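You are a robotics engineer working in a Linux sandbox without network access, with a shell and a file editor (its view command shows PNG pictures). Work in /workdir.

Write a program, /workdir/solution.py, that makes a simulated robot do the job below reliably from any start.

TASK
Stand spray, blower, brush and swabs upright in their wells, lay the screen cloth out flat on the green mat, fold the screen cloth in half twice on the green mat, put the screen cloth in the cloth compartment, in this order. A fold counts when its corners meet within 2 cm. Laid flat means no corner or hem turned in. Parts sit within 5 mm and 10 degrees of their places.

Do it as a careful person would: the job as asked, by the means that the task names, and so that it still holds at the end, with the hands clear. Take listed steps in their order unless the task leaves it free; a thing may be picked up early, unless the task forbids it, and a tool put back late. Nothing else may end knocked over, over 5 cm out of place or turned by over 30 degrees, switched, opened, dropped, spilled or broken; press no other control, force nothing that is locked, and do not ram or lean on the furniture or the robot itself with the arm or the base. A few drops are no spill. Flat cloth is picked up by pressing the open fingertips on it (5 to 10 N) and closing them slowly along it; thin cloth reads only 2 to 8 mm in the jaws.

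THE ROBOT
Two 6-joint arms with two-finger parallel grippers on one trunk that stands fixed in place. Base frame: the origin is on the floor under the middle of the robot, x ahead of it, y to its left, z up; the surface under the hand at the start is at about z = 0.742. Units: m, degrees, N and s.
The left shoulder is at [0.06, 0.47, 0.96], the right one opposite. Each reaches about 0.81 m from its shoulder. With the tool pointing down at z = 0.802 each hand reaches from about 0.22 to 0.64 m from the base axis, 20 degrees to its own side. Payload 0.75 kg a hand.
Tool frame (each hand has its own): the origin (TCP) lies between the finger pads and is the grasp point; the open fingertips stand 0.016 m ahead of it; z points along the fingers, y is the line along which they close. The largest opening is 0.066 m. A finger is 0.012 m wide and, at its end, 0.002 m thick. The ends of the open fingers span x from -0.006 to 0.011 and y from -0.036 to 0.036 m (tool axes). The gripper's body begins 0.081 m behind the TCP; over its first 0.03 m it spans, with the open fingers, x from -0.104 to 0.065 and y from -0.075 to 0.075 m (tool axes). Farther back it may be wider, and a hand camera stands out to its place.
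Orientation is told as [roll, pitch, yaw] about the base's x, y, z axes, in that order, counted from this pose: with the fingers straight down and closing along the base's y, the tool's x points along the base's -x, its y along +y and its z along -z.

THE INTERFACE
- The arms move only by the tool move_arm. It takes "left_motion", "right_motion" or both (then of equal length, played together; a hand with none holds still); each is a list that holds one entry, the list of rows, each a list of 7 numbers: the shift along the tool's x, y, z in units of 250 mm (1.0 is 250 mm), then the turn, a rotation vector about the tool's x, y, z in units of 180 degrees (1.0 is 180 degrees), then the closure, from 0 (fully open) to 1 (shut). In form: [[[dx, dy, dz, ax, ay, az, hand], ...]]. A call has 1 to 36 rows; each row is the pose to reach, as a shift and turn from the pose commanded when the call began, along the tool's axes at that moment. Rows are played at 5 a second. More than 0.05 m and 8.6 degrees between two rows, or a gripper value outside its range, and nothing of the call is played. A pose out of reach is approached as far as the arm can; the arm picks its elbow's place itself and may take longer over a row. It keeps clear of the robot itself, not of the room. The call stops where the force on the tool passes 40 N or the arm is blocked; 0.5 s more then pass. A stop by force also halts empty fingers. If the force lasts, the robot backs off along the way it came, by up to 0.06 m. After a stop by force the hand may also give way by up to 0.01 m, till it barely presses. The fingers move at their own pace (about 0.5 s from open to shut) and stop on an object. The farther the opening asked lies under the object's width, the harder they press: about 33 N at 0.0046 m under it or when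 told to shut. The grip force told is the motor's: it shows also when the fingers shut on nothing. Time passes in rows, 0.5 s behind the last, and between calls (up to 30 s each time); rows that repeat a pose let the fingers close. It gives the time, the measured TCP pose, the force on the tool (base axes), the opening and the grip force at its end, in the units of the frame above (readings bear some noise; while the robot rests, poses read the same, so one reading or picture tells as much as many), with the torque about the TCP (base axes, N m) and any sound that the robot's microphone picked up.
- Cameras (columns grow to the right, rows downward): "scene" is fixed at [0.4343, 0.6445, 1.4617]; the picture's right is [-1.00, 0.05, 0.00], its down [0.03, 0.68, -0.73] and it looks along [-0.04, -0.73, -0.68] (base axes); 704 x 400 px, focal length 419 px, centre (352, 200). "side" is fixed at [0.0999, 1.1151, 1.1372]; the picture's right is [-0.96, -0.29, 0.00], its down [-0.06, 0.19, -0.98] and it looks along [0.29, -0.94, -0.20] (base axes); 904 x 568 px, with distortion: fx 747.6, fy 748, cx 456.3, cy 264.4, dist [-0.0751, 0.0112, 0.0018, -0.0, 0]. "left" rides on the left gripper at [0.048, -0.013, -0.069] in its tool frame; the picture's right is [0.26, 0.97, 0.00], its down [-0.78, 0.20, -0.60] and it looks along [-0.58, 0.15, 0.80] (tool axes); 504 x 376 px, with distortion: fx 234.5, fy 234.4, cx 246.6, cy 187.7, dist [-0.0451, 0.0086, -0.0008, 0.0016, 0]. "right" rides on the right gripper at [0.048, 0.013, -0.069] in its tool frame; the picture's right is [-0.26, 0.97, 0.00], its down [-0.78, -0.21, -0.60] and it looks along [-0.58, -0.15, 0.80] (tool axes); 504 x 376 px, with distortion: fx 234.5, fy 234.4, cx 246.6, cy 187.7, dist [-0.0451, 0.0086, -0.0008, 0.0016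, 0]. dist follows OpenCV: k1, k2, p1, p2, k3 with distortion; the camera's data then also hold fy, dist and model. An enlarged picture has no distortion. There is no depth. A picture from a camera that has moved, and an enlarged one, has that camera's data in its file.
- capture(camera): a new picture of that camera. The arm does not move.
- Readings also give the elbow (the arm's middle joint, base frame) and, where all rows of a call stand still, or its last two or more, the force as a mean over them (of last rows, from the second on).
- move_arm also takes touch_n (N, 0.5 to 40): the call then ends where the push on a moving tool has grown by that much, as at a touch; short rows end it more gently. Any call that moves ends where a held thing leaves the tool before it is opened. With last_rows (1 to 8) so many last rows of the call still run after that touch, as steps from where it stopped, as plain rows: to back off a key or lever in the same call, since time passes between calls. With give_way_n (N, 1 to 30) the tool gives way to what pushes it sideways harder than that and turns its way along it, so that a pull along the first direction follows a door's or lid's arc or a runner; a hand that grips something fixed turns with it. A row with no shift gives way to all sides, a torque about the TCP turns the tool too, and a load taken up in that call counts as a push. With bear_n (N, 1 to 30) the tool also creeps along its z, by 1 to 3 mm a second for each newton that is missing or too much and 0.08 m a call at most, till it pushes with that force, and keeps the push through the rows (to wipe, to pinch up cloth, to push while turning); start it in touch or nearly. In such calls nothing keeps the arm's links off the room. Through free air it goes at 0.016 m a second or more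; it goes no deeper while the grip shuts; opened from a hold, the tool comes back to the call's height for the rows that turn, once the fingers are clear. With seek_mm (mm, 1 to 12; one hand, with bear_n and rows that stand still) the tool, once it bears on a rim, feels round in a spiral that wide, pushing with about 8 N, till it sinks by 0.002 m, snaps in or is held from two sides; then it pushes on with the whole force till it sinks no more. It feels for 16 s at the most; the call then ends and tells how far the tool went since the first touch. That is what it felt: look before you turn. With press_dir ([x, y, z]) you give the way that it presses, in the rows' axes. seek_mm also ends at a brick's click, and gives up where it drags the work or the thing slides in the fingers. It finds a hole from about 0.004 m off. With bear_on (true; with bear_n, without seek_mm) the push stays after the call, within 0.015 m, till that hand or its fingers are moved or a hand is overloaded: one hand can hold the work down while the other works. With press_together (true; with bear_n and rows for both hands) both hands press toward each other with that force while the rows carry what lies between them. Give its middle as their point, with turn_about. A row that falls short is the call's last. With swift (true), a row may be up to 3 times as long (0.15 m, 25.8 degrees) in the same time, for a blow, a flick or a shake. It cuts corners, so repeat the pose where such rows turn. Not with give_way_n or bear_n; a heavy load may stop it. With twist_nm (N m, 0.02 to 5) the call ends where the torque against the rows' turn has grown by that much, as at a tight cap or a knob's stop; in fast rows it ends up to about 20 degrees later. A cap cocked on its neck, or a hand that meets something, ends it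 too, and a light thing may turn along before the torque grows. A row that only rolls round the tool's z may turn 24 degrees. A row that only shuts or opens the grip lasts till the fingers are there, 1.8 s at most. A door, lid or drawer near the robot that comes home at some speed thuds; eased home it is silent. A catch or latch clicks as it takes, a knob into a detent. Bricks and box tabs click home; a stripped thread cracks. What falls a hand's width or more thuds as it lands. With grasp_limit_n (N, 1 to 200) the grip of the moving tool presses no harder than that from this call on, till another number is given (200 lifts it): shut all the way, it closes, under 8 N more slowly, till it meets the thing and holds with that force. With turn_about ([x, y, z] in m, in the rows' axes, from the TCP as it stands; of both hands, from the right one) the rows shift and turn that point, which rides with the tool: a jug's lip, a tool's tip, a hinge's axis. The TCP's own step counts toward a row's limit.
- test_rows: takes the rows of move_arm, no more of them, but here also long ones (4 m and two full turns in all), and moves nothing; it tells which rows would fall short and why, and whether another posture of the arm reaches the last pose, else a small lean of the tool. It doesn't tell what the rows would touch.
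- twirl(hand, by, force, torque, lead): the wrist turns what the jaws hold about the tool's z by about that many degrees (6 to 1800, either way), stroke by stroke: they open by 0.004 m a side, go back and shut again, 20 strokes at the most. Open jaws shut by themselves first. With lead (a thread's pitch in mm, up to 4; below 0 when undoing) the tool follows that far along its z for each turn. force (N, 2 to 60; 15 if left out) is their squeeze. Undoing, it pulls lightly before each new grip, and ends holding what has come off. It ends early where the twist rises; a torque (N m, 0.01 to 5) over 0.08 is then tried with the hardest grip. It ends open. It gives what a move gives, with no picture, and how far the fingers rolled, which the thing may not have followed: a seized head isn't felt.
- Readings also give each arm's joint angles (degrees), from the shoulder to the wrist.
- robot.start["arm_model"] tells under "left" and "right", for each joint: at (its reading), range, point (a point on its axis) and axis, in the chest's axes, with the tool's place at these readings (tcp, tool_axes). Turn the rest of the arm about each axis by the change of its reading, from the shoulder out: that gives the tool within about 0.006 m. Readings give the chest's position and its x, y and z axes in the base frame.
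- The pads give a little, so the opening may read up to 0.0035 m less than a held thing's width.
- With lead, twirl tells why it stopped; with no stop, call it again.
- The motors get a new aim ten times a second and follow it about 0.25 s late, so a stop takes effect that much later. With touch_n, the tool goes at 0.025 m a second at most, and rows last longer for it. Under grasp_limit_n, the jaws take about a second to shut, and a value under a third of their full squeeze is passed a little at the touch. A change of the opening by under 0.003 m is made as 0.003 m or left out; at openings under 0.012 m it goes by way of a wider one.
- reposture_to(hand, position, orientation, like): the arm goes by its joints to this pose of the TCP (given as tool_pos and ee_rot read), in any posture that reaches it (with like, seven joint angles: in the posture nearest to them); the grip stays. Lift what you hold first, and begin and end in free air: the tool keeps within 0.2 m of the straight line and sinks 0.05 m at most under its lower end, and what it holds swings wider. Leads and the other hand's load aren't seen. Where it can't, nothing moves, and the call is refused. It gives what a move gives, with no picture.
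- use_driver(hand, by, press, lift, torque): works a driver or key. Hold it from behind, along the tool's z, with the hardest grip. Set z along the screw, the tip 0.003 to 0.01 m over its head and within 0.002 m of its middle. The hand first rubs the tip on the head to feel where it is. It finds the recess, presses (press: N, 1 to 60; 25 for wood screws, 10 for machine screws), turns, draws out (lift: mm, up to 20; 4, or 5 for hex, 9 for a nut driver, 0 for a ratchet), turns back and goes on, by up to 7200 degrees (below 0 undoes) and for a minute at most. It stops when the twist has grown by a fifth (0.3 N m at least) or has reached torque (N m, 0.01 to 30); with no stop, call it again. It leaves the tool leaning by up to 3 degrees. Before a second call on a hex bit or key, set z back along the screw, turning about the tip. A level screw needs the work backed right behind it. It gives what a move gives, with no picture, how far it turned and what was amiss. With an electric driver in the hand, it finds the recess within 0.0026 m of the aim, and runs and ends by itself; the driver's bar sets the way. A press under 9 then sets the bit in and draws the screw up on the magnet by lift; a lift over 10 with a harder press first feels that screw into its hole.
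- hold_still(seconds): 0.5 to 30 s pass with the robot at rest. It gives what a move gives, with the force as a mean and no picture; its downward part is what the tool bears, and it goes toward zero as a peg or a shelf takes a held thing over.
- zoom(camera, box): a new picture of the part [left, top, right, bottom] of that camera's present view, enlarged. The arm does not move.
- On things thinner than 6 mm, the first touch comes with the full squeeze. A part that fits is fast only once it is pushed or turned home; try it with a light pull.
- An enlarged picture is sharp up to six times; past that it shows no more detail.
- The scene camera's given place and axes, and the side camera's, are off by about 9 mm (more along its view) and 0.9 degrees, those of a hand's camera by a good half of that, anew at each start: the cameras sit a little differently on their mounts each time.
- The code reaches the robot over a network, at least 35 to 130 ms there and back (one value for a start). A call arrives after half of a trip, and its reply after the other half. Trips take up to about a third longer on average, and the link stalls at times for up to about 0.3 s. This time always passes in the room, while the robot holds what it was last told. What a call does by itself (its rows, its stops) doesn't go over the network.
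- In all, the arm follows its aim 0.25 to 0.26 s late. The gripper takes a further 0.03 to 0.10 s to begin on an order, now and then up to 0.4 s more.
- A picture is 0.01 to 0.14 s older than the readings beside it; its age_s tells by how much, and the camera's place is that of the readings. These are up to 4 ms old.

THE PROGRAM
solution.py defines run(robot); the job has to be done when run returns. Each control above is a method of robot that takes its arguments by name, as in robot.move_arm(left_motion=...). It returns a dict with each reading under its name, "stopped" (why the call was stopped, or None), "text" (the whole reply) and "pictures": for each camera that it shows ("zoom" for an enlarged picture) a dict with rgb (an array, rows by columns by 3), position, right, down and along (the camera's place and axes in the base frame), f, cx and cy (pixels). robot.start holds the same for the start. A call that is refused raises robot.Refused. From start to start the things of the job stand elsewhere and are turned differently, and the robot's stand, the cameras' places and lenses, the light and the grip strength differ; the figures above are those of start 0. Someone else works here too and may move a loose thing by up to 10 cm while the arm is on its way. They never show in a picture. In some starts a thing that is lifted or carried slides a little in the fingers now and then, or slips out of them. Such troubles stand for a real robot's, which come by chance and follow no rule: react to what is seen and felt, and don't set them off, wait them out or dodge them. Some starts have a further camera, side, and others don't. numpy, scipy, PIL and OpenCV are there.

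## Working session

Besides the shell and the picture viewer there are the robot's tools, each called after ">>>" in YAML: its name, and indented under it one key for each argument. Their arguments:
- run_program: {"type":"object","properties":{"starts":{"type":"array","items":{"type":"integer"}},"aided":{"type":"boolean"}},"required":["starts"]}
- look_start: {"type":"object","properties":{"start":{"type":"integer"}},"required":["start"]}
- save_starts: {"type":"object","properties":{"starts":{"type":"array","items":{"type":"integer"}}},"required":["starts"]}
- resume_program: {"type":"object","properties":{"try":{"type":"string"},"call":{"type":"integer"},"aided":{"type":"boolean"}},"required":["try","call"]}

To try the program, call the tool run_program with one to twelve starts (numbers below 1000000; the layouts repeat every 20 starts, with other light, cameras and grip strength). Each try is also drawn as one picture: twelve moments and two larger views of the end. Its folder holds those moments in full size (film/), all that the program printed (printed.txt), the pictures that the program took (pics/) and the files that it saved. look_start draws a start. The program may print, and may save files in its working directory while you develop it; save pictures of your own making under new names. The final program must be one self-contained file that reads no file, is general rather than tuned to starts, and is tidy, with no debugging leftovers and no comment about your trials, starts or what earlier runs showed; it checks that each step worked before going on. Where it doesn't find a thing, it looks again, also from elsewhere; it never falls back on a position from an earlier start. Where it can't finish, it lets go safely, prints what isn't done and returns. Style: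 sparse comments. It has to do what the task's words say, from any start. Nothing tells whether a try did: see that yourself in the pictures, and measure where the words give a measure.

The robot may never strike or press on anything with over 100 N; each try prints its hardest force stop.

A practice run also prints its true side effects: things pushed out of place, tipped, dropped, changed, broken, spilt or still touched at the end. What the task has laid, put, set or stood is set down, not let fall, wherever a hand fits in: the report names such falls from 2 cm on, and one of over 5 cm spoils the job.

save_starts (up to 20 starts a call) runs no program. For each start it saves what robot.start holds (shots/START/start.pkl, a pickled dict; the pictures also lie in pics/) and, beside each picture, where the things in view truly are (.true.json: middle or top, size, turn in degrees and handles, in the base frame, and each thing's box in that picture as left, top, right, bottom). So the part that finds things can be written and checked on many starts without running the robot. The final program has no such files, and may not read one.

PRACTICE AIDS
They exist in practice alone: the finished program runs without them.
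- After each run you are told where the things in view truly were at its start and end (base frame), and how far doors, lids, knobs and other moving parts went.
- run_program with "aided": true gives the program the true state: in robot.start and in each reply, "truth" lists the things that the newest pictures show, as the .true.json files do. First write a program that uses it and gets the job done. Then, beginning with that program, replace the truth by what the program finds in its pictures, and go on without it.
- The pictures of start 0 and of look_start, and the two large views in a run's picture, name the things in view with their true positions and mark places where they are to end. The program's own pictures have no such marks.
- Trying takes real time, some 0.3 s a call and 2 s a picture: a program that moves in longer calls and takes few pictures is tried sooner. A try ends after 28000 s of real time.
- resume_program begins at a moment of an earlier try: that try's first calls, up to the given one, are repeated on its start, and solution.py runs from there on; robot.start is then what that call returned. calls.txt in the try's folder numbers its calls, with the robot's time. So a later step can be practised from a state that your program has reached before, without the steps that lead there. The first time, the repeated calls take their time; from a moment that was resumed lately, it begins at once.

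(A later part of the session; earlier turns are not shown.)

```bash
cd /workdir; cat src/c_calibration.py src/d_items.py
```

```text
# ---------------------------------------------------------------- calibration on the mat

# Tool positions from the mat's middle, with lean and spin, from which the hand cameras see the mat.
SURVEY = {
    "right": [(-0.16, -0.36, 1.02, 0, 50), (-0.02, -0.33, 0.88, 15, 80), (0.08, -0.30, 0.95, -5, 100),
              (0.06, -0.16, 1.04, 0, 70), (-0.08, -0.20, 0.86, 5, 20), (-0.18, -0.14, 0.90, 25, -10),
              (-0.16, -0.02, 1.05, -20, -30), (-0.18, 0.10, 0.93, 5, -85), (-0.04, 0.10, 0.98, 30, -60),
              (-0.12, -0.06, 1.08, -10, 10)],
    "left": [(-0.12, 0.50, 1.00, -10, -65), (0.06, 0.46, 0.96, 10, -75), (0.18, 0.36, 0.97, 40, -95),
             (0.02, 0.30, 1.06, 0, -45), (-0.14, 0.32, 0.95, 5, -5), (-0.20, 0.18, 1.06, -10, 30),
             (-0.18, 0.08, 0.92, 30, 60), (-0.08, 0.08, 0.95, 45, 10), (0.02, 0.16, 0.94, 40, -45),
             (-0.12, 0.24, 1.08, -15, -15)],
}


class Rectangle:
    def __init__(self, centre, yaw, size):
        self.centre, self.yaw, self.size = np.array(centre, float), float(yaw), np.array(size, float)
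        self.axes = np.array([towards(yaw), towards(yaw + 90)])

    @classmethod
    def around(cls, points):
        centre, size, yaw = cv2.minAreaRect(np.float32(points) * 1000)
        swap = round((yaw - wrap(yaw, 90)) / 90) % 2
        return cls(np.array(centre) / 1000, wrap(yaw, 90), np.array(size[::-1] if swap else size) / 1000)

    def point(self, local):
        return self.centre + np.asarray(local) @ self.axes

    def local(self, xy):
        return (np.asarray(xy)[..., :2] - self.centre) @ self.axes.T

    def corners(self, z=None):
        xy = self.point(np.array([[-1, -1], [1, -1], [1, 1], [-1, 1]]) * self.size / 2)
        return xy if z is None else np.c_[xy, np.full(4, z)]


def greenness(view):
    _, red, blue = view.colours(1.0)
    return np.where(abs(red - blue) < 0.5, -(red + blue) / 2, 0.0)


def rough_mat(view):
    grid = Raster((0.15, -0.7), (0.9, 0.5), 0.004)
    green = gaussian_filter(grid.warp(view, greenness(view).clip(-0.05, 0.3), MAT_Z), 1.0)
    wide = cv2.blur(green, (55, 55))
    middle = grid.xy[np.unravel_index(wide.argmax(), grid.shape)]
    distance = abs(grid.xy - middle).max(2)
    inside, outside = np.median(green[distance < 0.12]), np.percentile(green[(distance > 0.24) & (distance < 0.32)], 60)
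    parts = blobs(morph(green > (inside + outside) / 2, cv2.MORPH_OPEN, 13), 0.05 / grid.step ** 2)
    if not parts or inside < outside + 0.06:
        return None
    mat = Rectangle.around(grid.xy[parts[0]])
    return mat if mat.size.min() > 0.3 and mat.size.max() < 0.5 else None


def mat_outline(mat, spots, position):
    """Points on the mat's outline, given as (side, part); near sides show their lower edge."""
    corners = mat.corners()
    side = spots[:, 0].astype(int)
    start, end = corners[side], corners[(side + 1) % 4]
    near = (left_of(end - start) * (position[:2] - start)).sum(1) < 0
    return np.c_[start + (end - start) * spots[:, 1:2], np.where(near, TABLE_Z, MAT_Z)]


def mat_edges(view, mat, reach):
    """Steps from mat to table near the expected outline: rows of (side, part, pixel, normal)."""
    spots = np.array(list(itertools.product(range(4), np.linspace(0.03, 0.97, 40))))
    points = mat_outline(mat, spots, view.position)
    pixels = view.project(points)
    normals = left_of(unit(view.project(mat_outline(mat, spots + [0, 0.002], view.position)) - pixels))
    offsets = np.arange(-reach - 6, reach + 6.1, 0.5)
    lines = pixels[:, None] + offsets[:, None] * normals[:, None]
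    light, green = sample(view.rgb.mean(2), lines), sample(greenness(view), lines)
    k = np.arange(12, len(offsets) - 12)
    inner, outer = k[:, None] - np.arange(6, 13), k[:, None] + np.arange(6, 13)
    dark, bright = light[:, inner].mean(2), light[:, outer].mean(2)
    fits = ((bright > 1.35 * dark) & (green[:, inner].mean(2) > green[:, outer].mean(2) + 0.06)
            & (green[:, outer].mean(2) < 0.07) & (abs(light[:, k + 6] - light[:, k + 12]) < 0.25 * (bright - dark)))
    step = np.where(fits, light[:, k + 2] - light[:, k - 2], 0)
    found = []
    for i in np.flatnonzero(step.max(1) > 6):
        best = k[step[i].argmax()]
        weight = np.diff(light[i, best - 5:best + 6]).clip(0) ** 2
        offset = weight @ (offsets[best - 5:best + 5] + 0.25) / weight.sum()
        found.append(np.r_[spots[i], pixels[i] + offset * normals[i], normals[i]])
    return np.array(found).reshape(-1, 6)


def edge_misses(view, mat, edges, pose):
    pixels = view.project(mat_outline(mat, edges, pose[0]), pose)
    return ((pixels - edges[:, 2:4]) * edges[:, 4:6]).sum(1)


def align_to_mat(view, mat, reaches, spread=(0.03, 0.1)):
    """Fits the view's pose to the mat and gives the edge points that agree with it."""
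    position, axes = view.position, view.axes
    change, edges = np.zeros(6), np.zeros((0, 6))
    for reach in reaches:
        edges = mat_edges(view, mat, reach)
        if len(edges) < 12:
            return edges[:0]

        def misses(x):
            return np.r_[edge_misses(view, mat, edges, (position + x[:3], rotation(x[3:]) @ axes)),
                         x / np.repeat(spread, 3)]
        change = least_squares(misses, change, loss="soft_l1", f_scale=0.5).x
        view.position, view.axes = position + change[:3], rotation(change[3:]) @ axes
    return edges[abs(edge_misses(view, mat, edges, (view.position, view.axes))) < 1.0]


def adjust(rig, mat, views):
    """Fits both arms' error terms and the mat to all edge points at once."""
    count = len(ERROR_MEAN)
    first = np.r_[mat.centre, mat.yaw, mat.size]
    spread = np.r_[ERROR_SPREAD, ERROR_SPREAD, 0.03, 0.03, 3.0, 0.02, 0.02]
    mean = np.r_[ERROR_MEAN, ERROR_MEAN, first]
    torques = [rig.arms[view.camera].torques(view.joints) for view in views]

    def unpack(x):
        x = mean + x * spread
        return {"left": x[:count], "right": x[count:2 * count]}, Rectangle(x[-5:-3], x[-3], x[-2:])

    def pose_of(view, load, errors):
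        arm = rig.arms[view.camera]
        return arm.camera(arm.true_pose(view.joints, errors[view.camera], load), errors[view.camera])

    def misses(x):
        errors, guess = unpack(x)
        edge = np.concatenate([edge_misses(view, guess, view.edges, pose_of(view, load, errors))
                               for view, load in zip(views, torques)])
        return np.r_[0.8 * edge / (1 + (edge / 0.7) ** 2) ** 0.25, x]

    now = np.r_[rig.arms["left"].errors, rig.arms["right"].errors, first]
    fit = least_squares(misses, (now - mean) / spread, max_nfev=25)
    errors, mat = unpack(fit.x)
    for side in HANDS:
        rig.arms[side].errors = errors[side]
    for view, load in zip(views, torques):
        view.position, view.axes = pose_of(view, load, errors)
    return mat, float(np.median(abs(fit.fun[:-len(mean)])))


def find_mat(rig):
    mat = rough_mat(rig.look("scene"))
    for y in (-0.35, -0.1):
        if mat is None:
            rig.move(right=rig.vantage("right", np.array([0.46, y, MAT_Z]), 0.55))
            mat = rough_mat(rig.look("right"))
    if mat is None:
        raise GiveUp("the green mat was not found")
    return mat


def calibrate(rig):
    """Finds the mat, and on it the errors of both arms and of the scene camera."""
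    rig.move(**{side: (at(arm.goal[0], max(arm.goal[0][2], 1.02)), arm.goal[1]) for side, arm in rig.arms.items()},
             closures={side: 0.0 for side in HANDS})
    rig.park()
    mat, views = find_mat(rig), []
    for side, spots in SURVEY.items():
        arm = rig.arms[side]
        for dx, dy, z, lean, spin in spots:
            point = at(mat.centre + [dx, dy], z)
            pose = arm.reach(point, arm.outward(point) + spin, least=lean, most=55)
            if pose:
                rig.move(speed=0.22, **{side: pose})
                views.append(rig.look(side))
                views[-1].edges = align_to_mat(views[-1], mat, (50, 12, 3))
        rig.park(side)
    mat, _ = adjust(rig, mat, [view for view in views if len(view.edges)])
    for reach in (5, 2):
        for view in views:
            arm = rig.arms[view.camera]
            view.position, view.axes = arm.camera(arm.true_pose(view.joints))
            view.edges = mat_edges(view, mat, reach)
        mat, miss = adjust(rig, mat, [view for view in views if len(view.edges)])
    if miss > 0.8 or any(sum(len(v.edges) for v in views if v.camera == side) < 200 for side in HANDS):
        raise GiveUp("the arms could not be calibrated on the mat")
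    for arm in rig.arms.values():
        arm.goal = arm.true_pose(arm.wanted)
    scene = rig.look("scene")
    align_to_mat(scene, mat, (28, 8, 3))
    rig.scene = (scene.position, scene.axes)
    scene = rig.look_at("scene", mat.corners(MAT_Z))
    align_to_mat(scene, mat, (8, 3), spread=(0.01, 0.02))
    rig.scene = (scene.position, scene.axes)
    return mat, views
# ---------------------------------------------------------------- seeing the items and the case

CASE_Z = 0.768
FLOOR_Z = 0.744
CASE_SIZE = (0.27, 0.204)
COMPARTMENT = np.array([-0.034, 0.0])


class Item:
    """A turned part. Its outline gives height and radius in mm; the marked rings of it show as edges."""

    def __init__(self, name, outline, marked, coloured, colour, grip, well):
        self.name, self.marked, self.coloured, self.colour = name, marked, coloured, np.array(colour)
        self.heights, self.radii = np.array(outline, float).T / 1000
        self.height, self.radius, self.grip = self.heights[-1], self.radii.max(), grip
        self.well, self.well_radius = np.array(well[:2]), well[2]
        self.middle = (self.heights[min(coloured)] + self.heights[max(coloured) + 1]) / 2
        self.foot, self.axis, self.packed = None, UP, False

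    def radius_at(self, heights):
        return np.interp(heights, self.heights, self.radii, left=-1, right=-1)

    def surface(self, foot, axis, step=0.006):
        """Points all over it, with their heights."""
        heights, angles = np.meshgrid(np.arange(0.001, self.height, step), np.arange(0, 2 * np.pi, step / self.radius))
        local = cylindrical(self.radius_at(heights), angles, heights).reshape(-1, 3)
        return foot + local @ upright_to(axis).T, local[:, 2]

    def hides(self, local, eye):
        """Whether the item is in the way between the eye and these points, both in its own frame."""
        path = local[:, None] + unit(eye - local)[:, None] * np.linspace(0.001, self.height, 50)[:, None]
        return (norm(path[..., :2]) < self.radius_at(path[..., 2]) - 0.0004).any(1)

    def edges(self, foot, axis, view):
        """The visible points of its outline and rings, in its own frame, and their normals in the picture."""
        frame = upright_to(axis)
        eye = (view.position - foot) @ frame
        heights = np.arange(0.002, self.height - 0.001, 0.003)
        radii = self.radius_at(heights)
        slopes = (self.radius_at(heights + 0.0005) - radii) / 0.0005
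        cosine = (radii + slopes * (eye[2] - heights)) / max(norm(eye[:2]), 1e-4)
        heights, radii, slopes, cosine = (a[abs(cosine) < 0.97] for a in (heights, radii, slopes, cosine))
        sides = np.radians(bearing(eye)) + np.outer((1, -1), np.arccos(cosine))
        pairs = [(cylindrical(radii, angles, heights), cylindrical(radii + 0.001 * slopes, angles, heights + 0.001))
                 for angles in sides]
        for k in self.marked:
            angles = np.arange(0, 2 * np.pi, 0.003 / self.radii[k])
            rises = np.diff(self.radii)[k - 1:k + 1] / np.diff(self.heights)[k - 1:k + 1]
            if len(rises) == 2 and rises[0] > rises[1] > -1 and {k - 1, k} <= set(self.coloured):
                fronts = (norm(eye[:2]) * np.cos(angles - np.radians(bearing(eye)))[:, None]
                          > self.radii[k] + rises * (eye[2] - self.heights[k]))
                angles = angles[fronts[:, 0] != fronts[:, 1]]
            pairs.append([cylindrical(self.radii[k], angles + turn, self.heights[k]) for turn in (0, 0.05)])
        local, beside = (np.concatenate(part) for part in zip(*pairs))
        points = foot + local @ frame.T
        normals = left_of(unit(view.project(foot + beside @ frame.T) - view.project(points)))
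        seen = view.shows(points) & ~self.hides(local, eye)
        return local[seen], normals[seen]

    def mask(self, view):
        _, red, blue = view.colours(0.7)
        way = unit(self.colour)
        along, across = red * way[0] + blue * way[1], red * way[1] - blue * way[0]
        return (along > 0.42 * norm(self.colour)) & (abs(across) < 0.08 + 0.3 * along)

    def colouring(self, foot, axis, views):
        """How much of its coloured stretches has its colour, less how much of the rest has."""
        points, heights = self.surface(foot, axis, 0.003)
        frame, hits, wanted = upright_to(axis), [], []
        for view in views:
            local, eye = (points - foot) @ frame, (view.position - foot) @ frame
            front = (unit(local[:, :2]) * unit(eye[:2] - local[:, :2])).sum(1) > 0.45
            seen = np.flatnonzero(front & view.shows(points))
            seen = seen[~self.hides(local[seen], eye)]
            hits += list(sample(self.mask(view).astype(np.float32), view.project(points[seen]), 0))
            wanted += list(np.isin(np.searchsorted(self.heights, heights[seen]) - 1, self.coloured))
        hits, wanted = np.array(hits), np.array(wanted, bool)
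        return hits[wanted].sum() / (wanted.sum() + 10) - hits[~wanted].sum() / ((~wanted).sum() + 10)

    def fit(self, foot, axis, views, freedom, reaches=(0.008, 0.004, 0.002, 0.0012)):
        """Moves the item onto the edges seen. Freedom has rows of (shift, turn) by which it may well be off."""
        frame, pivot = upright_to(axis), foot + self.grip * axis

        def placed(x):
            change = x @ freedom
            turn = rotation(change[3:])
            return pivot + change[:3] + turn @ (foot - pivot), turn @ axis

        def misses(x):
            at_foot, along = placed(x)
            return np.concatenate([((view.project(at_foot + local @ upright_to(along).T) - pixels) * normals).sum(1) / slack
                                   for view, local, pixels, normals, slack in matches] + [x])

        x, total = np.zeros(len(freedom)), 0
        for reach in reaches:
            matches, total = [], 0
            for view in views:
                local, normals = self.edges(*placed(x), view)
                scale = view.focal[0] / norm(pivot - view.position)
                pixels = view.project(placed(x)[0] + local @ upright_to(placed(x)[1]).T)
                pixels, found = snap(view, pixels, normals, max(reach * scale, 2.5))
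                matches.append((view, local[found], pixels[found], normals[found], max(reach * scale / 3, 0.8)))
                total += len(local)
            x = least_squares(misses, x, loss="cauchy", max_nfev=12).x
        support = (abs(misses(x)[:-len(x)]) < 1.2).sum() / (total + 15)
        return *placed(x), support


def cylindrical(radii, angles, heights):
    return np.stack(np.broadcast_arrays(radii * np.cos(angles), radii * np.sin(angles), heights), -1)


def upright_to(axis):
    """The smallest rotation that takes the vertical to this axis."""
    across = np.cross(UP, axis)
    return rotation(unit(across) * np.arctan2(norm(across), axis[2]))


def snap(view, pixels, normals, reach):
    """Moves pixels along their normals to the clearest edge in reach, and tells which found one."""
    step = max(reach / 12, 0.4)
    offsets = np.arange(-14, 15) * step
    lines = pixels[:, None] + offsets[:, None] * normals[:, None]
    profile = np.stack([sample(channel, lines) for channel in view.logs(max(0.7, step / 2))], -1)
    change = np.nan_to_num(norm(profile[:, 4:] - profile[:, :-4]))
    weighted = change * np.exp(-(offsets[2:-2] / reach) ** 2)
    best = 1 + weighted[:, 1:-1].argmax(1)
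    before, peak, after = (change[np.arange(len(best)), best + k] for k in (-1, 0, 1))
    shift = offsets[best + 2] + step * np.clip((before - after) / np.minimum(2 * (before + after - 2 * peak), -1e-6), -1, 1)
    return pixels + shift[:, None] * normals, (peak > 0.09) & (peak >= np.maximum(before, after))


def kit():
    return [
        Item("spray", [(0, 15.5), (1.5, 17), (20, 17), (70, 17), (77, 17), (86, 9.4), (98, 9.4), (98.1, 8), (117, 8), (118, 7)],
             (1, 2, 3, 4, 8), (2,), (-0.66, 0.42), 0.062, (0.1013, 0.0745, 0.018)),
        Item("blower", [(0, 14), (6, 19.5), (20, 23), (50, 23), (68, 18), (78, 9), (82, 8), (82.1, 6.6), (125, 2)],
             (1, 2, 3, 4, 7, 8), range(7), (1.1, -0.1), 0.052, (0.1013, 0.0178, 0.024)),
        Item("brush", [(0, 10), (1, 11), (66, 11), (66.1, 9.7), (78, 9.7), (80, 8.2), (98, 11.4), (108, 9.2), (111, 3)],
             (1, 2, 5, 6, 7), (1,), (-0.24, 0.54), 0.058, (0.1013, -0.034, 0.0118)),
        Item("swabs", [(0, 12), (1, 13), (29, 13.2), (54, 13.2), (73, 13), (73.5, 14), (85, 14), (88, 11)],
             (1, 2, 3, 5, 6), (1, 3), (-0.52, -0.46), 0.058, (0.1013, -0.0778, 0.0142)),
    ]
```

```bash
cd /workdir; cat src/e_sheet.py src/f_flatten.py
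```

```text
# ---------------------------------------------------------------- seeing the cloth

CLOTH = 0.29
CLOTH_Z = MAT_Z + 0.001
PINCH = 0.04


def yellowness(view):
    """Above 0.5 on the cloth."""
    _, red, blue = view.colours(0.6)
    return np.where((red > -0.05) & (red < 0.8), np.clip((red - blue) / 1.7, 0, 1), 0)


class Vertex:
    """A convex bend of the cloth's outline, with the two edges that leave it."""

    def __init__(self, outline, index):
        self.tip = outline[index]
        self.edges, anchors, runs = [], [], []
        for way in (-1, 1):
            points = outline[(index + way * np.arange(4, len(outline) // 2)) % len(outline)]
            middle = points[:16].mean(0)
            along = np.linalg.svd(points[:16] - middle)[2][0]
            along *= np.sign(along @ (middle - self.tip))
            reach = (points - self.tip) @ along
            astray = abs((points - middle) @ left_of(along)) > 0.004 + 0.1 * reach
            self.edges.append(along)
            anchors.append(middle)
            runs.append(reach[np.argmax(np.r_[astray[1:], True])])
        self.run = min(runs)
        self.inward = unit(sum(self.edges))
        self.angle = np.degrees(np.arccos(np.clip(self.edges[0] @ self.edges[1], -1, 1)))
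        normals = left_of(np.array(self.edges))
        self.normals = normals * np.sign(normals @ self.inward)[:, None]
        self.point = self.tip
        if 50 < self.angle < 130:
            self.point = np.linalg.solve(self.normals, (self.normals * anchors).sum(1))
        self.blunt = norm(self.point - self.tip)
        self.flaw = abs(self.angle - 90) / 25 + self.blunt / 0.025 + max(0.0, 1 - self.run / 0.09)

    def spot(self, closing, opening=PINCH, margin=0.007):
        """Where to pinch so that both fingertips land on the cloth."""
        way = towards(closing)
        insets = margin + abs(self.normals @ way) * opening / 2 + abs(self.normals @ left_of(way)) * 0.006
        step = np.linalg.lstsq(self.normals, insets, rcond=0.15)[0]
        return self.point + unit(step) * min(norm(step), 0.05)


class Sheet:
    """The cloth's outline on the table."""

    def __init__(self, grid, mask):
        cells = max(cv2.findContours(mask.astype(np.uint8), cv2.RETR_EXTERNAL, cv2.CHAIN_APPROX_NONE)[0], key=len)
        rough = gaussian_filter(grid.points(cells[:, 0]), (1.2, 0), mode="wrap")
        rough = np.vstack([rough, rough[:1]])
        length = np.r_[0, np.cumsum(norm(np.diff(rough, axis=0)))]
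        outline = np.stack([np.interp(np.arange(0, length[-1], 0.002), length, c) for c in rough.T], -1)
        area = (left_of(outline) * np.roll(outline, -1, 0)).sum() / 2
        self.grid, self.mask = grid, mask
        self.outline, self.area = outline[::1 if area > 0 else -1], abs(area)
        self.centre = grid.xy[mask].mean(0)
        self.box = Rectangle.around(self.outline)
        before = self.outline - np.roll(self.outline, 10, 0)
        after = np.roll(before, -10, 0)
        bend = np.degrees(np.arctan2((left_of(before) * after).sum(1), (before * after).sum(1)))
        peaks = (bend > 28) & (bend == np.max([np.roll(bend, k) for k in range(-10, 11)], 0))
        self.vertices = [Vertex(self.outline, k) for k in np.flatnonzero(peaks)]

    def nearest(self, point):
        return min(self.vertices, key=lambda v: norm(v.point - point))

    def gap_to(self, points):
        return norm(np.asarray(points)[..., None, :] - self.outline).min(-1)

    def fills(self, size, within):
        """Whether the outline is a full rectangle of this size."""
        corners = self.box.corners()
        rim = np.concatenate([np.linspace(a, b, 20) for a, b in zip(corners, np.roll(corners, 1, 0))])
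        return abs(np.sort(self.box.size) - np.sort(size)).max() < within and self.gap_to(rim).max() < within


def see_cloth(rig, around, sides=HANDS, distance=0.48, z=CLOTH_Z):
    """Looks at the cloth with the free hands; the scene camera fills in what they cannot see."""
    grid = Raster((0.12, -0.65), (0.85, 0.55), 0.0015)
    points = np.dstack([grid.xy, np.full(grid.shape, z)])[::3, ::3]
    for _ in range(3):
        rig.lift(*sides)
        rig.move(speed=0.22, closures=dict.fromkeys(sides, 0.0),
                 **{side: rig.vantage(side, at(around, z), distance) for side in sides})
        region = at(around, z) + 0.25 * np.array(list(itertools.product((-1, 1), (-1, 1), (0,))))
        views = [rig.look(side) for side in sides] + [rig.look_at("scene", region, 1.0)]
        yellow = [grid.warp(view, yellowness(view), z) for view in views]
        fused = np.max(yellow, 0)
        for view, seen in sorted(zip(views[:-1], yellow), key=lambda pair: -norm(pair[0].position[:2] - around)):
            shown = cv2.resize(view.shows(points).astype(np.uint8), grid.shape[::-1]) > 0
            fused = np.where(shown | (seen > 0.5), seen, fused)
        parts = blobs(morph(fused > 0.5, cv2.MORPH_CLOSE, 5), 1000)
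        if not parts:
            parts = blobs(grid.warp(*(lambda view: (view, yellowness(view)))(rig.look("scene")), z) > 0.5, 600)
            around = grid.xy[parts[0]].mean(0) if parts else np.array([0.42, 0.0])
            continue
        sheet = Sheet(grid, parts[0])
        sheet.views = views
        if norm(sheet.centre - around) < 0.12:
            return sheet
        around = sheet.centre
    raise GiveUp("the cloth was not found")
# ---------------------------------------------------------------- handling the cloth

class Lost(Exception):
    """What a hand should hold is not in it."""


def holds(rig, side):
    return rig.arms[side].gap > 0.0006


def carry(rig, speed=0.17, relax=True, **routes):
    if rig.move(speed=speed, relax=relax, **routes) or not all(holds(rig, side) for side in routes):
        raise Lost


def raised(pose, height):
    return pose[0] + height * UP, pose[1]


def tip_of(pose):
    return pose[0] + TIP * pose[1][:, 2]


def pinch(rig, poses, opening=PINCH, force=7):
    """Presses the open fingertips on the cloth at these poses and closes them along it."""
    rig.move(speed=0.22, closures=dict.fromkeys(poses, 1 - opening / JAW),
             **{side: [rig.arms[side].above(pose, 0.12), raised(pose, 0.04)] for side, pose in poses.items()})
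    rig.settle(*poses, within=0.002)
    rig.move(speed=0.08, relax=False, **{side: raised(pose, 0.002) for side, pose in poses.items()})
    for side in poses:
        rig.press(side, force)
        rig.press(side, force, 0.0, rows=6)
    if not all(holds(rig, side) for side in poses):
        raise Lost


def let_go(rig, opening=PINCH):
    """Lowers whatever the hands hold, opens them and lifts them off."""
    sides = [side for side, arm in rig.arms.items() if arm.closure > 0.9]
    for side in sides:
        arm = rig.arms[side]
        if holds(rig, side) and tip_of(arm.goal)[2] > MAT_Z + 0.05:
            rig.move(**{side: arm.reach(at(arm.goal[0], MAT_Z + 0.04), arm.yaw(arm.goal), ahead=TIP) or arm.goal})
    if sides:
        rig.jaws(dict.fromkeys(sides, opening), rows=4)
        rig.lift(*sides)


def best_route(arm, spot, closing, keys):
    """Poses for a pinch and for key points (point, turn) after it, with the least lean; or None."""
    routes = []
    for yaw in (closing - 90, closing + 90):
        route = [arm.level(at(spot, CLOTH_Z), yaw)] + [arm.reach(p, yaw + turn, ahead=TIP) for p, turn in keys]
        if all(route):
            rolls = np.array([wrap(arm.yaw(pose) - arm.outward(pose[0])) for pose in route])
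            if abs(np.diff(rolls)).max(initial=0) < 150:
                routes.append((abs(rolls).max() + 2 * lean_of(route[0]), route))
    return min(routes, key=lambda r: r[0])[1] if routes else None


def draw_out(rig, mat, vertex, side):
    """Lifts the cloth by one point and drags it out on the mat, so that its farthest corner trails."""
    arm, sign = rig.arms[side], 1 if side == "left" else -1
    end = np.array([mat.centre[0] - 0.06, 0.24 if side == "left" else -0.275])
    start = end - [0.03, 0.36 * sign]
    for swing in (0, 20, -20, 45, -45, 70, -70, 90):
        closing = bearing(vertex.inward) + 90 + swing
        spot = vertex.spot(closing)
        for turn in (wrap(-90 * sign - bearing(vertex.inward)), 0):
            route = best_route(arm, spot, closing, [(at(spot, 0.9), 0), (at((spot + start) / 2, 1.1), turn / 2),
                                                    (at(start, 1.14), turn), (at(end + [0, -0.03 * sign], 0.775), turn),
                                                    (at(end, 0.755), turn)])
            if route:
                other = HANDS[side == "left"]
                rig.park(other)
                pinch(rig, {side: route[0]})
                carry(rig, speed=0.2, **{side: route[1:]})
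                return end
    return None


def pair_plan(rig, mat, spots, closings, body, held=None):
    """Routes that take the cloth at two spots, hang it up and lay it down across the mat."""
    line = spots["left"] - spots["right"]
    turn = wrap(mat.yaw + 90 - bearing(line))
    way = 1 if (body - spots["right"]) @ left_of(line) > 0 else -1
    fingers = {side: spots[side] + np.outer((-1, 1), towards(closings[side])) * PINCH / 2 for side in HANDS}
    half = norm(fingers["left"][:, None] - fingers["right"]).min() / 2 + SLACK
    near, left = -mat.size[0] / 2 + 0.025, mat.size[1] / 2 - 0.025
    last = near + CLOTH - 0.025 if way > 0 else near + 0.025
    first = near - 0.045 if way > 0 else near + CLOTH + 0.02
    routes = {}
    for side, sign in zip(HANDS, (1, -1)):
        y = left - CLOTH / 2 + sign * half
        start = mat.point([first, y])
        drawn = (spots["left"] + spots["right"]) / 2 + sign * half * unit(line)
        keys = [(at(drawn, 0.84), 0), (at((drawn + start) / 2, 1.0), turn / 2), (at(start, MAT_Z + CLOTH + 0.01), turn),
                (at(mat.point([last - way * 0.04, y]), MAT_Z + 0.03), turn), (at(mat.point([last, y]), MAT_Z + 0.008), turn)]
        arm = rig.arms[side]
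        if side == held:
            routes[side] = [arm.goal] + [arm.reach(p, arm.yaw(arm.goal) + t, ahead=TIP) for p, t in keys]
        else:
            routes[side] = best_route(arm, spots[side], closings[side], keys)
        if not routes[side] or not all(routes[side]):
            return None
    return routes


def lay(rig, routes, held=None):
    pinch(rig, {side: route[0] for side, route in routes.items() if side != held})
    carry(rig, **{side: route[1:3] + route[3:4] for side, route in routes.items()})
    note("hung", rig)
    carry(rig, speed=0.14, **{side: route[4:] for side, route in routes.items()})
    note("laid", rig)
    let_go(rig)


def widen(rig, mat, side, anchor):
    """With one corner held and the cloth drawn out, takes the end of a trailing edge and spreads the cloth."""
    other, arm = HANDS[side == "left"], rig.arms[side]
    sheet = see_cloth(rig, anchor + [0, -0.2 if side == "left" else 0.2], [other], 0.44)
    note("kite", rig, sheet)
    tip = max(sheet.vertices, key=lambda v: norm(v.point - anchor))
    if norm(tip.point - anchor) < 0.335:
        return tip.point
    axis = unit(tip.point - anchor)
    later = sheet.outline[(sheet.outline - anchor) @ axis > 0.2]
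    wide = (later - anchor) @ left_of(axis)
    shoulders = [np.flatnonzero(norm(sheet.outline - later[k]) == 0)[0] for k in (wide.argmin(), wide.argmax())]
    for index in sorted(shoulders, key=lambda k: -norm(sheet.outline[k] - tip.point)):
        vertex = Vertex(sheet.outline, index)
        for swing in (0, 25, -25, 50, -50, 90):
            closing = bearing(vertex.inward) + swing
            spots = {side: anchor, other: vertex.spot(closing)}
            routes = pair_plan(rig, mat, spots, {side: arm.yaw(arm.goal) + 90, other: closing}, tip.point, side)
            if routes:
                lay(rig, routes, side)
                return None
    return tip.point


def corner_pairs(sheet):
    """Pairs of vertices that look like the two ends of one edge, the likeliest first."""
    pairs = []
    for a, b in itertools.permutations(sheet.vertices, 2):
        line = a.point - b.point
        if line[1] > -0.05 and CLOTH - 0.06 < norm(line) < CLOTH + 0.015:
            bent = sum(np.degrees(np.arccos(max(min(e @ unit(way), 1) for e in v.edges))) for v, way in ((a, -line), (b, line)))
            flaw = a.flaw + b.flaw + bent / 30 + abs(norm(line) - CLOTH) / 0.04
            if flaw < 4:
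                pairs.append((flaw + 0.5 * (1 - unit(line)[1]), a, b))
    return [pair[1:] for pair in sorted(pairs, key=lambda pair: pair[0])]


def lay_by_corners(rig, mat, sheet):
    for pair in corner_pairs(sheet):
        line = bearing(pair[0].point - pair[1].point)
        for swings in itertools.product(*CLOSINGS):
            closings = {side: line + swing for side, swing in zip(HANDS, swings)}
            if VARIANT == 0:
                closings = {side: bearing(v.inward) + 90 + swing for side, v, swing in zip(HANDS, pair, swings)}
            spots = {side: v.spot(closings[side]) for side, v in zip(HANDS, pair)}
            routes = pair_plan(rig, mat, spots, closings, sheet.centre)
            if routes:
                print("corners", [v.point for v in pair], [round(v.flaw, 2) for v in pair], swings)
                lay(rig, routes)
                return True
    return False


def flatten(rig, mat):
    around, trailing = mat.point([-0.06, 0.2]), None
    for _ in range(ROUNDS):
        sheet = see_cloth(rig, around)
        note("look", rig, sheet)
        if sheet.fills((CLOTH, CLOTH), 0.012):
            return sheet
        around = mat.point([-0.02, 0.04])
        try:
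            if lay_by_corners(rig, mat, sheet):
                continue
            def doubt(choice):
                vertex, side = choice
                known = trailing is not None and norm(vertex.point - trailing) < 0.04
                return vertex.flaw - 8 * norm(vertex.point - sheet.centre) - 3 * known + DEV_LEFT * (side == "left")
            for vertex, side in sorted(itertools.product(sheet.vertices, HANDS), key=doubt):
                anchor = draw_out(rig, mat, vertex, side)
                if anchor is not None:
                    print("drawn", side, vertex.point, round(vertex.flaw, 2))
                    trailing = widen(rig, mat, side, anchor)
                    break
        except Lost:
            print("lost")
        let_go(rig)
    raise GiveUp("the cloth could not be laid flat")
```

```bash
cd /workdir; cat dev/devtools.py dev/xlib.py dev/off.py dev/t8.py dev/build.py
```

```text
import pickle, time, os, traceback
np.set_printoptions(linewidth=200, suppress=True, precision=3)
class Spy:
    """dev wrapper: counts calls, keeps truth"""
    def __init__(s, robot, n0=0):
        s._r = robot; s.start = robot.start; s.Refused = robot.Refused; s.n = n0; s.truth = {}; s.time = 0
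        s._note(robot.start)
    def _note(s, r):
        for t in r.get('truth') or []: s.truth[t['name']] = t
        s.time = r.get('time_s', s.time)
    def __getattr__(s, name):
        if name.startswith('_'): raise AttributeError(name)
        f = getattr(s._r, name)
        def g(**k):
            s.n += 1
            r = f(**k); s._note(r)
            if r.get('stopped'): log('   [%d] %s stopped: %s' % (s.n, name, r['stopped']))
            odd = [l for l in r['text'].split('\n') if not l.startswith(('left_', 'right_', 'left joints', 'right joints', 'chest', 'time', 'taken', 'stopped')) and 'times;' not in l and 'so far' not in l and 'truth' not in l]
            if odd and name != 'test_rows': log('   [%d] %s note: %s' % (s.n, name, ' | '.join(odd)[:300]))
            return r
        return g
def checkpoint(name, rig, **things):
    spy = rig.robot; rig.robot = None
    pickle.dump(dict(rig=rig.__dict__ | dict(arms={k: a.__dict__ for k, a in rig.arms.items()}), n=spy.n, start=spy.start,
                     things={k: (type(v).__name__, v.__dict__) for k, v in things.items()}), open(name + '.ckpt', 'wb'))
    rig.robot = spy
    log('CHECKPOINT', name, 'call', spy.n, 'time', spy.time)
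def restore(path, robot):
    D = pickle.load(open(path, 'rb'))
    def make(cls, d):
        o = object.__new__(cls); o.__dict__.update(d); return o
    rig = make(Rig, D['rig']); rig.arms = {k: make(Arm, a) for k, a in rig.arms.items()}
    rig.robot = Spy(robot, D['n']); rig.robot.start = D['start']
    return rig, {k: make(globals()[c], d) for k, (c, d) in D['things'].items()}
def save(name, rgb): cv2.imwrite(name, np.ascontiguousarray(rgb[..., ::-1]))

import builtins
T0=time.time()
def log(*a):
    with open('log.txt','a') as f: builtins.print(*a,file=f)
print=log
NOTE=[0]
def note(name,rig,sheet=None,pts=None):
    """dev: picture and truth of this moment"""
    NOTE[0]+=1; tag='n%02d_%s'%(NOTE[0],name)
    if sheet is None:
        if pts is None: pts=np.array([[x,y,z] for x in (.25,.62) for y in (-.3,.12) for z in (.74,1.05 if name=='hung' else .8)])
        save(tag+'.png',rig.look_at('scene',pts,1.0).rgb)
    t=rig.robot.truth.get('screen cloth',{})
    if sheet is not None:
        g=Raster((.2,-.57),(.7,.35),.001); c=sheet.centre
        g=Raster(c-[.22,.26],c+[.22,.26],.001)
        pts=np.dstack([g.xy,np.full(g.shape,CLOTH_Z)])
        im=g.warp(sheet.views[-1],sheet.views[-1].rgb,CLOTH_Z)*.6
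        for v in sheet.views[-2::-1]:
            m=v.shows(pts[::4,::4]); m=cv2.resize(m.astype(np.uint8),g.shape[::-1])>0; im[m]=g.warp(v,v.rgb,CLOTH_Z)[m]
        im=np.ascontiguousarray(im.clip(0,255).astype(np.uint8)); P=lambda p:tuple(int(round(a)) for a in g.cells(p))
        cv2.polylines(im,[g.cells(sheet.outline).round().astype(np.int32)],True,(255,255,255),1)
        for v in sheet.vertices:
            cv2.circle(im,P(v.point),4,(0,255,255),1); cv2.putText(im,'%.1f'%v.flaw,P(v.point+v.inward*.03),0,.5,(0,0,255),2)
        for k,q in enumerate(t.get('own_corners',[])): cv2.circle(im,P(q),3,(255,0,0),-1)
        cv2.putText(im,tag,(3,15),0,.5,(255,255,255),1)
        save(tag+'.png',im); pickle.dump(([v.__dict__ for v in sheet.views],t),open(tag+'.pkl','wb'))
    log(tag,'c',rig.robot.n,'t',rig.robot.time,'w',round(time.time()-T0),t.get('own_corners'),t.get('lies_open'),[a.gap for a in rig.arms.values()],
        '' if sheet is None else ('area %.3f'%(sheet.area/CLOTH**2),sheet.box.size.round(3).tolist()))
def which_start():
    return int(os.getcwd().split('start')[-1].split('_')[0])
def adopt(robot, ckpt, n0=0):
    """resume anywhere: calibration from a checkpoint, state from robot.start"""
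    rig, things = restore(ckpt, robot); rig.robot.n = n0
    rig.take(robot.start)
    for a in rig.arms.values():
        a.wanted = a.joints.copy(); a.goal = a.pose; a.aim = a.forward(a.servo_aim(a.joints, 0))[:2]; a.aim_known = False
        a.closure = 1.0 if a.gap < .012 else float(np.clip(1 - a.gap / JAW, 0, 1))
    return rig, things
def closeup(rig, name, p, side, dist=.17, r=.05):
    rig.lift(side); rig.move(speed=.22, closures={side: 0.0}, **{side: rig.vantage(side, np.array(p, float), dist)})
    save(name + '.png', rig.look_at(side, np.array(p) + r * np.array(list(itertools.product((-1, 1), (-1, 1), (0,)))), 1.0).rgb)
def true_corners(rig): return np.array(rig.robot.truth['screen cloth']['own_corners'])
def any_level(arm,xy,closing,z=CLOTH_Z):
    ps=[p for p in (arm.level(at(xy,z),closing+90),arm.level(at(xy,z),closing-90)) if p]
    return min(ps,key=lambda p:abs(wrap(arm.yaw(p)-arm.outward(p[0])))+2*lean_of(p)) if ps else None
def touch(rig,side,pose,opening,force):
    rig.lift(side)
    rig.move(speed=.22,closures={side:1-opening/JAW},**{side:[rig.arms[side].above(pose,.1),raised(pose,.03)]}); rig.settle(side,within=.002)
    rig.move(speed=.08,relax=False,**{side:raised(pose,.002)})
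    if force: rig.press(side,force)
def slide(rig,side,shift,force,speed=.05):
    a=rig.arms[side]; n=int(np.ceil(norm(shift)/speed*5)); g=a.goal; R=a.aim[1]
    r=rig.follow({side:[(g[0]+at(shift,0)*k/n,g[1]) for k in range(1,n+1)]},relax=False,**(dict(bear_n=force,press_dir=(-R[2]).tolist()) if force else {}))
    a.aim=(at(a.aim[0],a.forward(a.joints)[0][2]),a.aim[1]) if force else a.aim; a.aim_known=False
    log('slide',r,a.pose[0],a.goal[0],rig.reply[side+'_contact_force'])
def peek(rig,name,cam,p,r=.05):
    save(name+'.png',rig.look_at(cam,np.array(p)+r*np.array(list(itertools.product((-1,1),(-1,1),(0,.6)))),1.0).rgb); log(name,true_corners(rig).tolist(),[a.gap for a in rig.arms.values()],rig.robot.time)
def shut(rig,side,force=7,rows=6):
    for k in range(3):
        if not rig.press(side,force,0.0,rows=rows if k==0 else 2): break
    log('shut',side,rig.arms[side].gap)
def shake(rig,bases,vec,n=3):
    rig.follow({s:[(b[0]+np.array(vec)*k,b[1]) for k in (1,-1)*n+(0,0)] for s,b in bases.items()},swift=True)
def edge_spot(v,toward,inner,opening,s=.012):
    i=int(np.argmax(np.array(v.edges)@unit(toward))); n=v.normals[i]
    return v.point+n*(inner-opening/2)+v.edges[i]*s, bearing(n)
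def pinch2(rig,poses,opening,force=7):
    rig.move(speed=0.22, closures=dict.fromkeys(poses, 1 - opening / JAW),
             **{side: [rig.arms[side].above(pose, 0.12), raised(pose, 0.03)] for side, pose in poses.items()})
    rig.settle(*poses, within=0.0015)
    rig.move(speed=0.08, relax=False, **{side: raised(pose, 0.002) for side, pose in poses.items()})
    for side in poses: rig.press(side, force, bear_on=True)
    for side in poses: shut(rig,side,force)
def forces(rig,tag): log(tag,[(rig.reply[s+'_contact_force'],rig.arms[s].pose[0].round(3).tolist(),rig.arms[s].gap) for s in HANDS],rig.robot.time)
def variant():
    n=int(open('/workdir/tmp/variant').read()); open('/workdir/tmp/variant','w').write(str(n+1)); log('VARIANT',n); return n
def scoop(rig,side,way,shift,force,rows=8):
    a=rig.arms[side]; aim=a.aim; c0=a.closure
    plan=[(a.inverse(aim[0]+at(way,0)*shift*k/rows,aim[1],a.wanted),c0+(1-c0)*k/rows) for k in range(1,rows+1)]
    r=rig.send({side:plan},bear_n=force,press_dir=(-UP@aim[1]).tolist())
    if not r: a.aim=(at(a.aim[0],a.forward(a.joints)[0][2]),a.aim[1])
    a.goal,a.wanted,a.aim_known=a.pose,a.joints,False
    if r: rig.press(side,force,0.0,rows=2)
    log('scoop',r,a.gap,tip_of(a.pose))
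def scoop_at(rig,side,edge,way,opening,out=.006,tilt=3,force=7,z=CLOTH_Z):
    a=rig.arms[side]; pose=any_level(a,edge+way*(opening/2-out),bearing(way),z); t=tip_of(pose)
    ax=rotation(-np.radians(tilt)*at(left_of(way),0))@pose[1]; pose=(t-TIP*ax[:,2],ax)
    touch(rig,side,pose,opening,force); scoop(rig,side,way,opening/2,force); return a.yaw(pose)
import sys,pickle,json,glob,time; sys.path.insert(0,'/workdir/dev')
from lib import *
np.set_printoptions(linewidth=200, suppress=True, precision=4)
def make(cls,d):
    o=object.__new__(cls); o.__dict__.update(d); return o
def rig_of(ckpt):
    D=pickle.load(open(ckpt,'rb')); rig=make(Rig,D['rig']); rig.arms={k:make(Arm,a) for k,a in rig.arms.items()}; return rig
def view_of(rig,f,side,gap=.066):
    d=json.load(open(f[:-4]+'.json')); d['rgb']=cv2.imread(f)[...,::-1]; v=View(d); a=rig.arms[side]
    v.joints=a.joints_of(v); v.gap=gap; v.balls=[]; v.tool=a.true_pose(v.joints); v.position,v.axes=a.camera(v.tool); v.camera=side; return v
def overlay(it,foot,axis,v,size=300):
    px=v.project(it.surface(foot,axis)[0]); lo,hi=px.min(0).clip(0),np.minimum(px.max(0),v.size); c=(lo+hi)/2; s=size/((hi-lo).max()*1.2)
    M=np.array([[s,0,size/2-s*c[0]],[0,s,size/2-s*c[1]]]); im=cv2.warpAffine(np.ascontiguousarray(v.rgb),M,(size,size),flags=cv2.INTER_CUBIC)
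    loc,n=it.edges(foot,axis,v)
    for q in (v.project(foot+loc@upright_to(axis).T)-c)*s+size/2: cv2.circle(im,tuple(np.int32(q*16).tolist()),12,(255,255,0),-1,cv2.LINE_AA,4)
    return im
NAMES=['spray bottle','air blower','dust brush','swab tube']
def truth(n): return {t['name']:t for f in glob.glob('/workdir/shots/%d/pics/*.true.json'%n) for t in json.load(open(f))['things']}
from off import *
T=truth(0); rig=rig_of("runs/011_start0/cal.ckpt"); F=sorted(glob.glob("runs/033_start0/pics/*zoom.png"))[1:]
V,_=pickle.load(open('runs/032_start0/views.pkl','rb')); V={k:make(View,d) for k,d in V.items()}
out=[]
for k,(n,it) in enumerate(zip(NAMES,kit())):
    foot=at(np.array(T[n]['centre'][:2]),.74); vs=[V['a%d'%k],view_of(rig,F[4+k],'left'),view_of(rig,F[k],'left'),V['b0']]; row=[]
    for v in vs:
        f,a,s=it.fit(foot,UP,[v],np.eye(6)[:2]*.01); print(n,((f-foot)*1000).round(1),round(s,2),round(it.colouring(f,a,[v]),2),end=' | ')
        f,a,s=it.fit(f,UP,[v],np.eye(6)[:3]*.01); print(((f-foot)*1000).round(1),round(s,2)); row.append(overlay(it,f,a,v))
    f,a,s=it.fit(foot,UP,vs,np.eye(6)[:3]*.01); print('ALL',((f-foot)*1000).round(1),round(s,2))
    out.append(np.vstack(row[:2]))
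cv2.imwrite('tmp/m1.png',np.hstack(out)[...,::-1])
import sys,glob
parts=sorted(glob.glob('/workdir/src/[a-y]_*.py'))
main=sys.argv[1] if len(sys.argv)>1 else '/workdir/src/z_run.py'
lib='\n\n'.join(open(p).read() for p in parts)
open('/workdir/dev/lib.py','w').write(lib)
if main!='lib':
    pre='' if main.endswith('z_run.py') else open('/workdir/dev/devtools.py').read()+'\n\n'+open('/workdir/dev/xlib.py').read()+'\n\n'
    open('/workdir/solution.py','w').write(lib+'\n\n'+pre+open(main).read())
```

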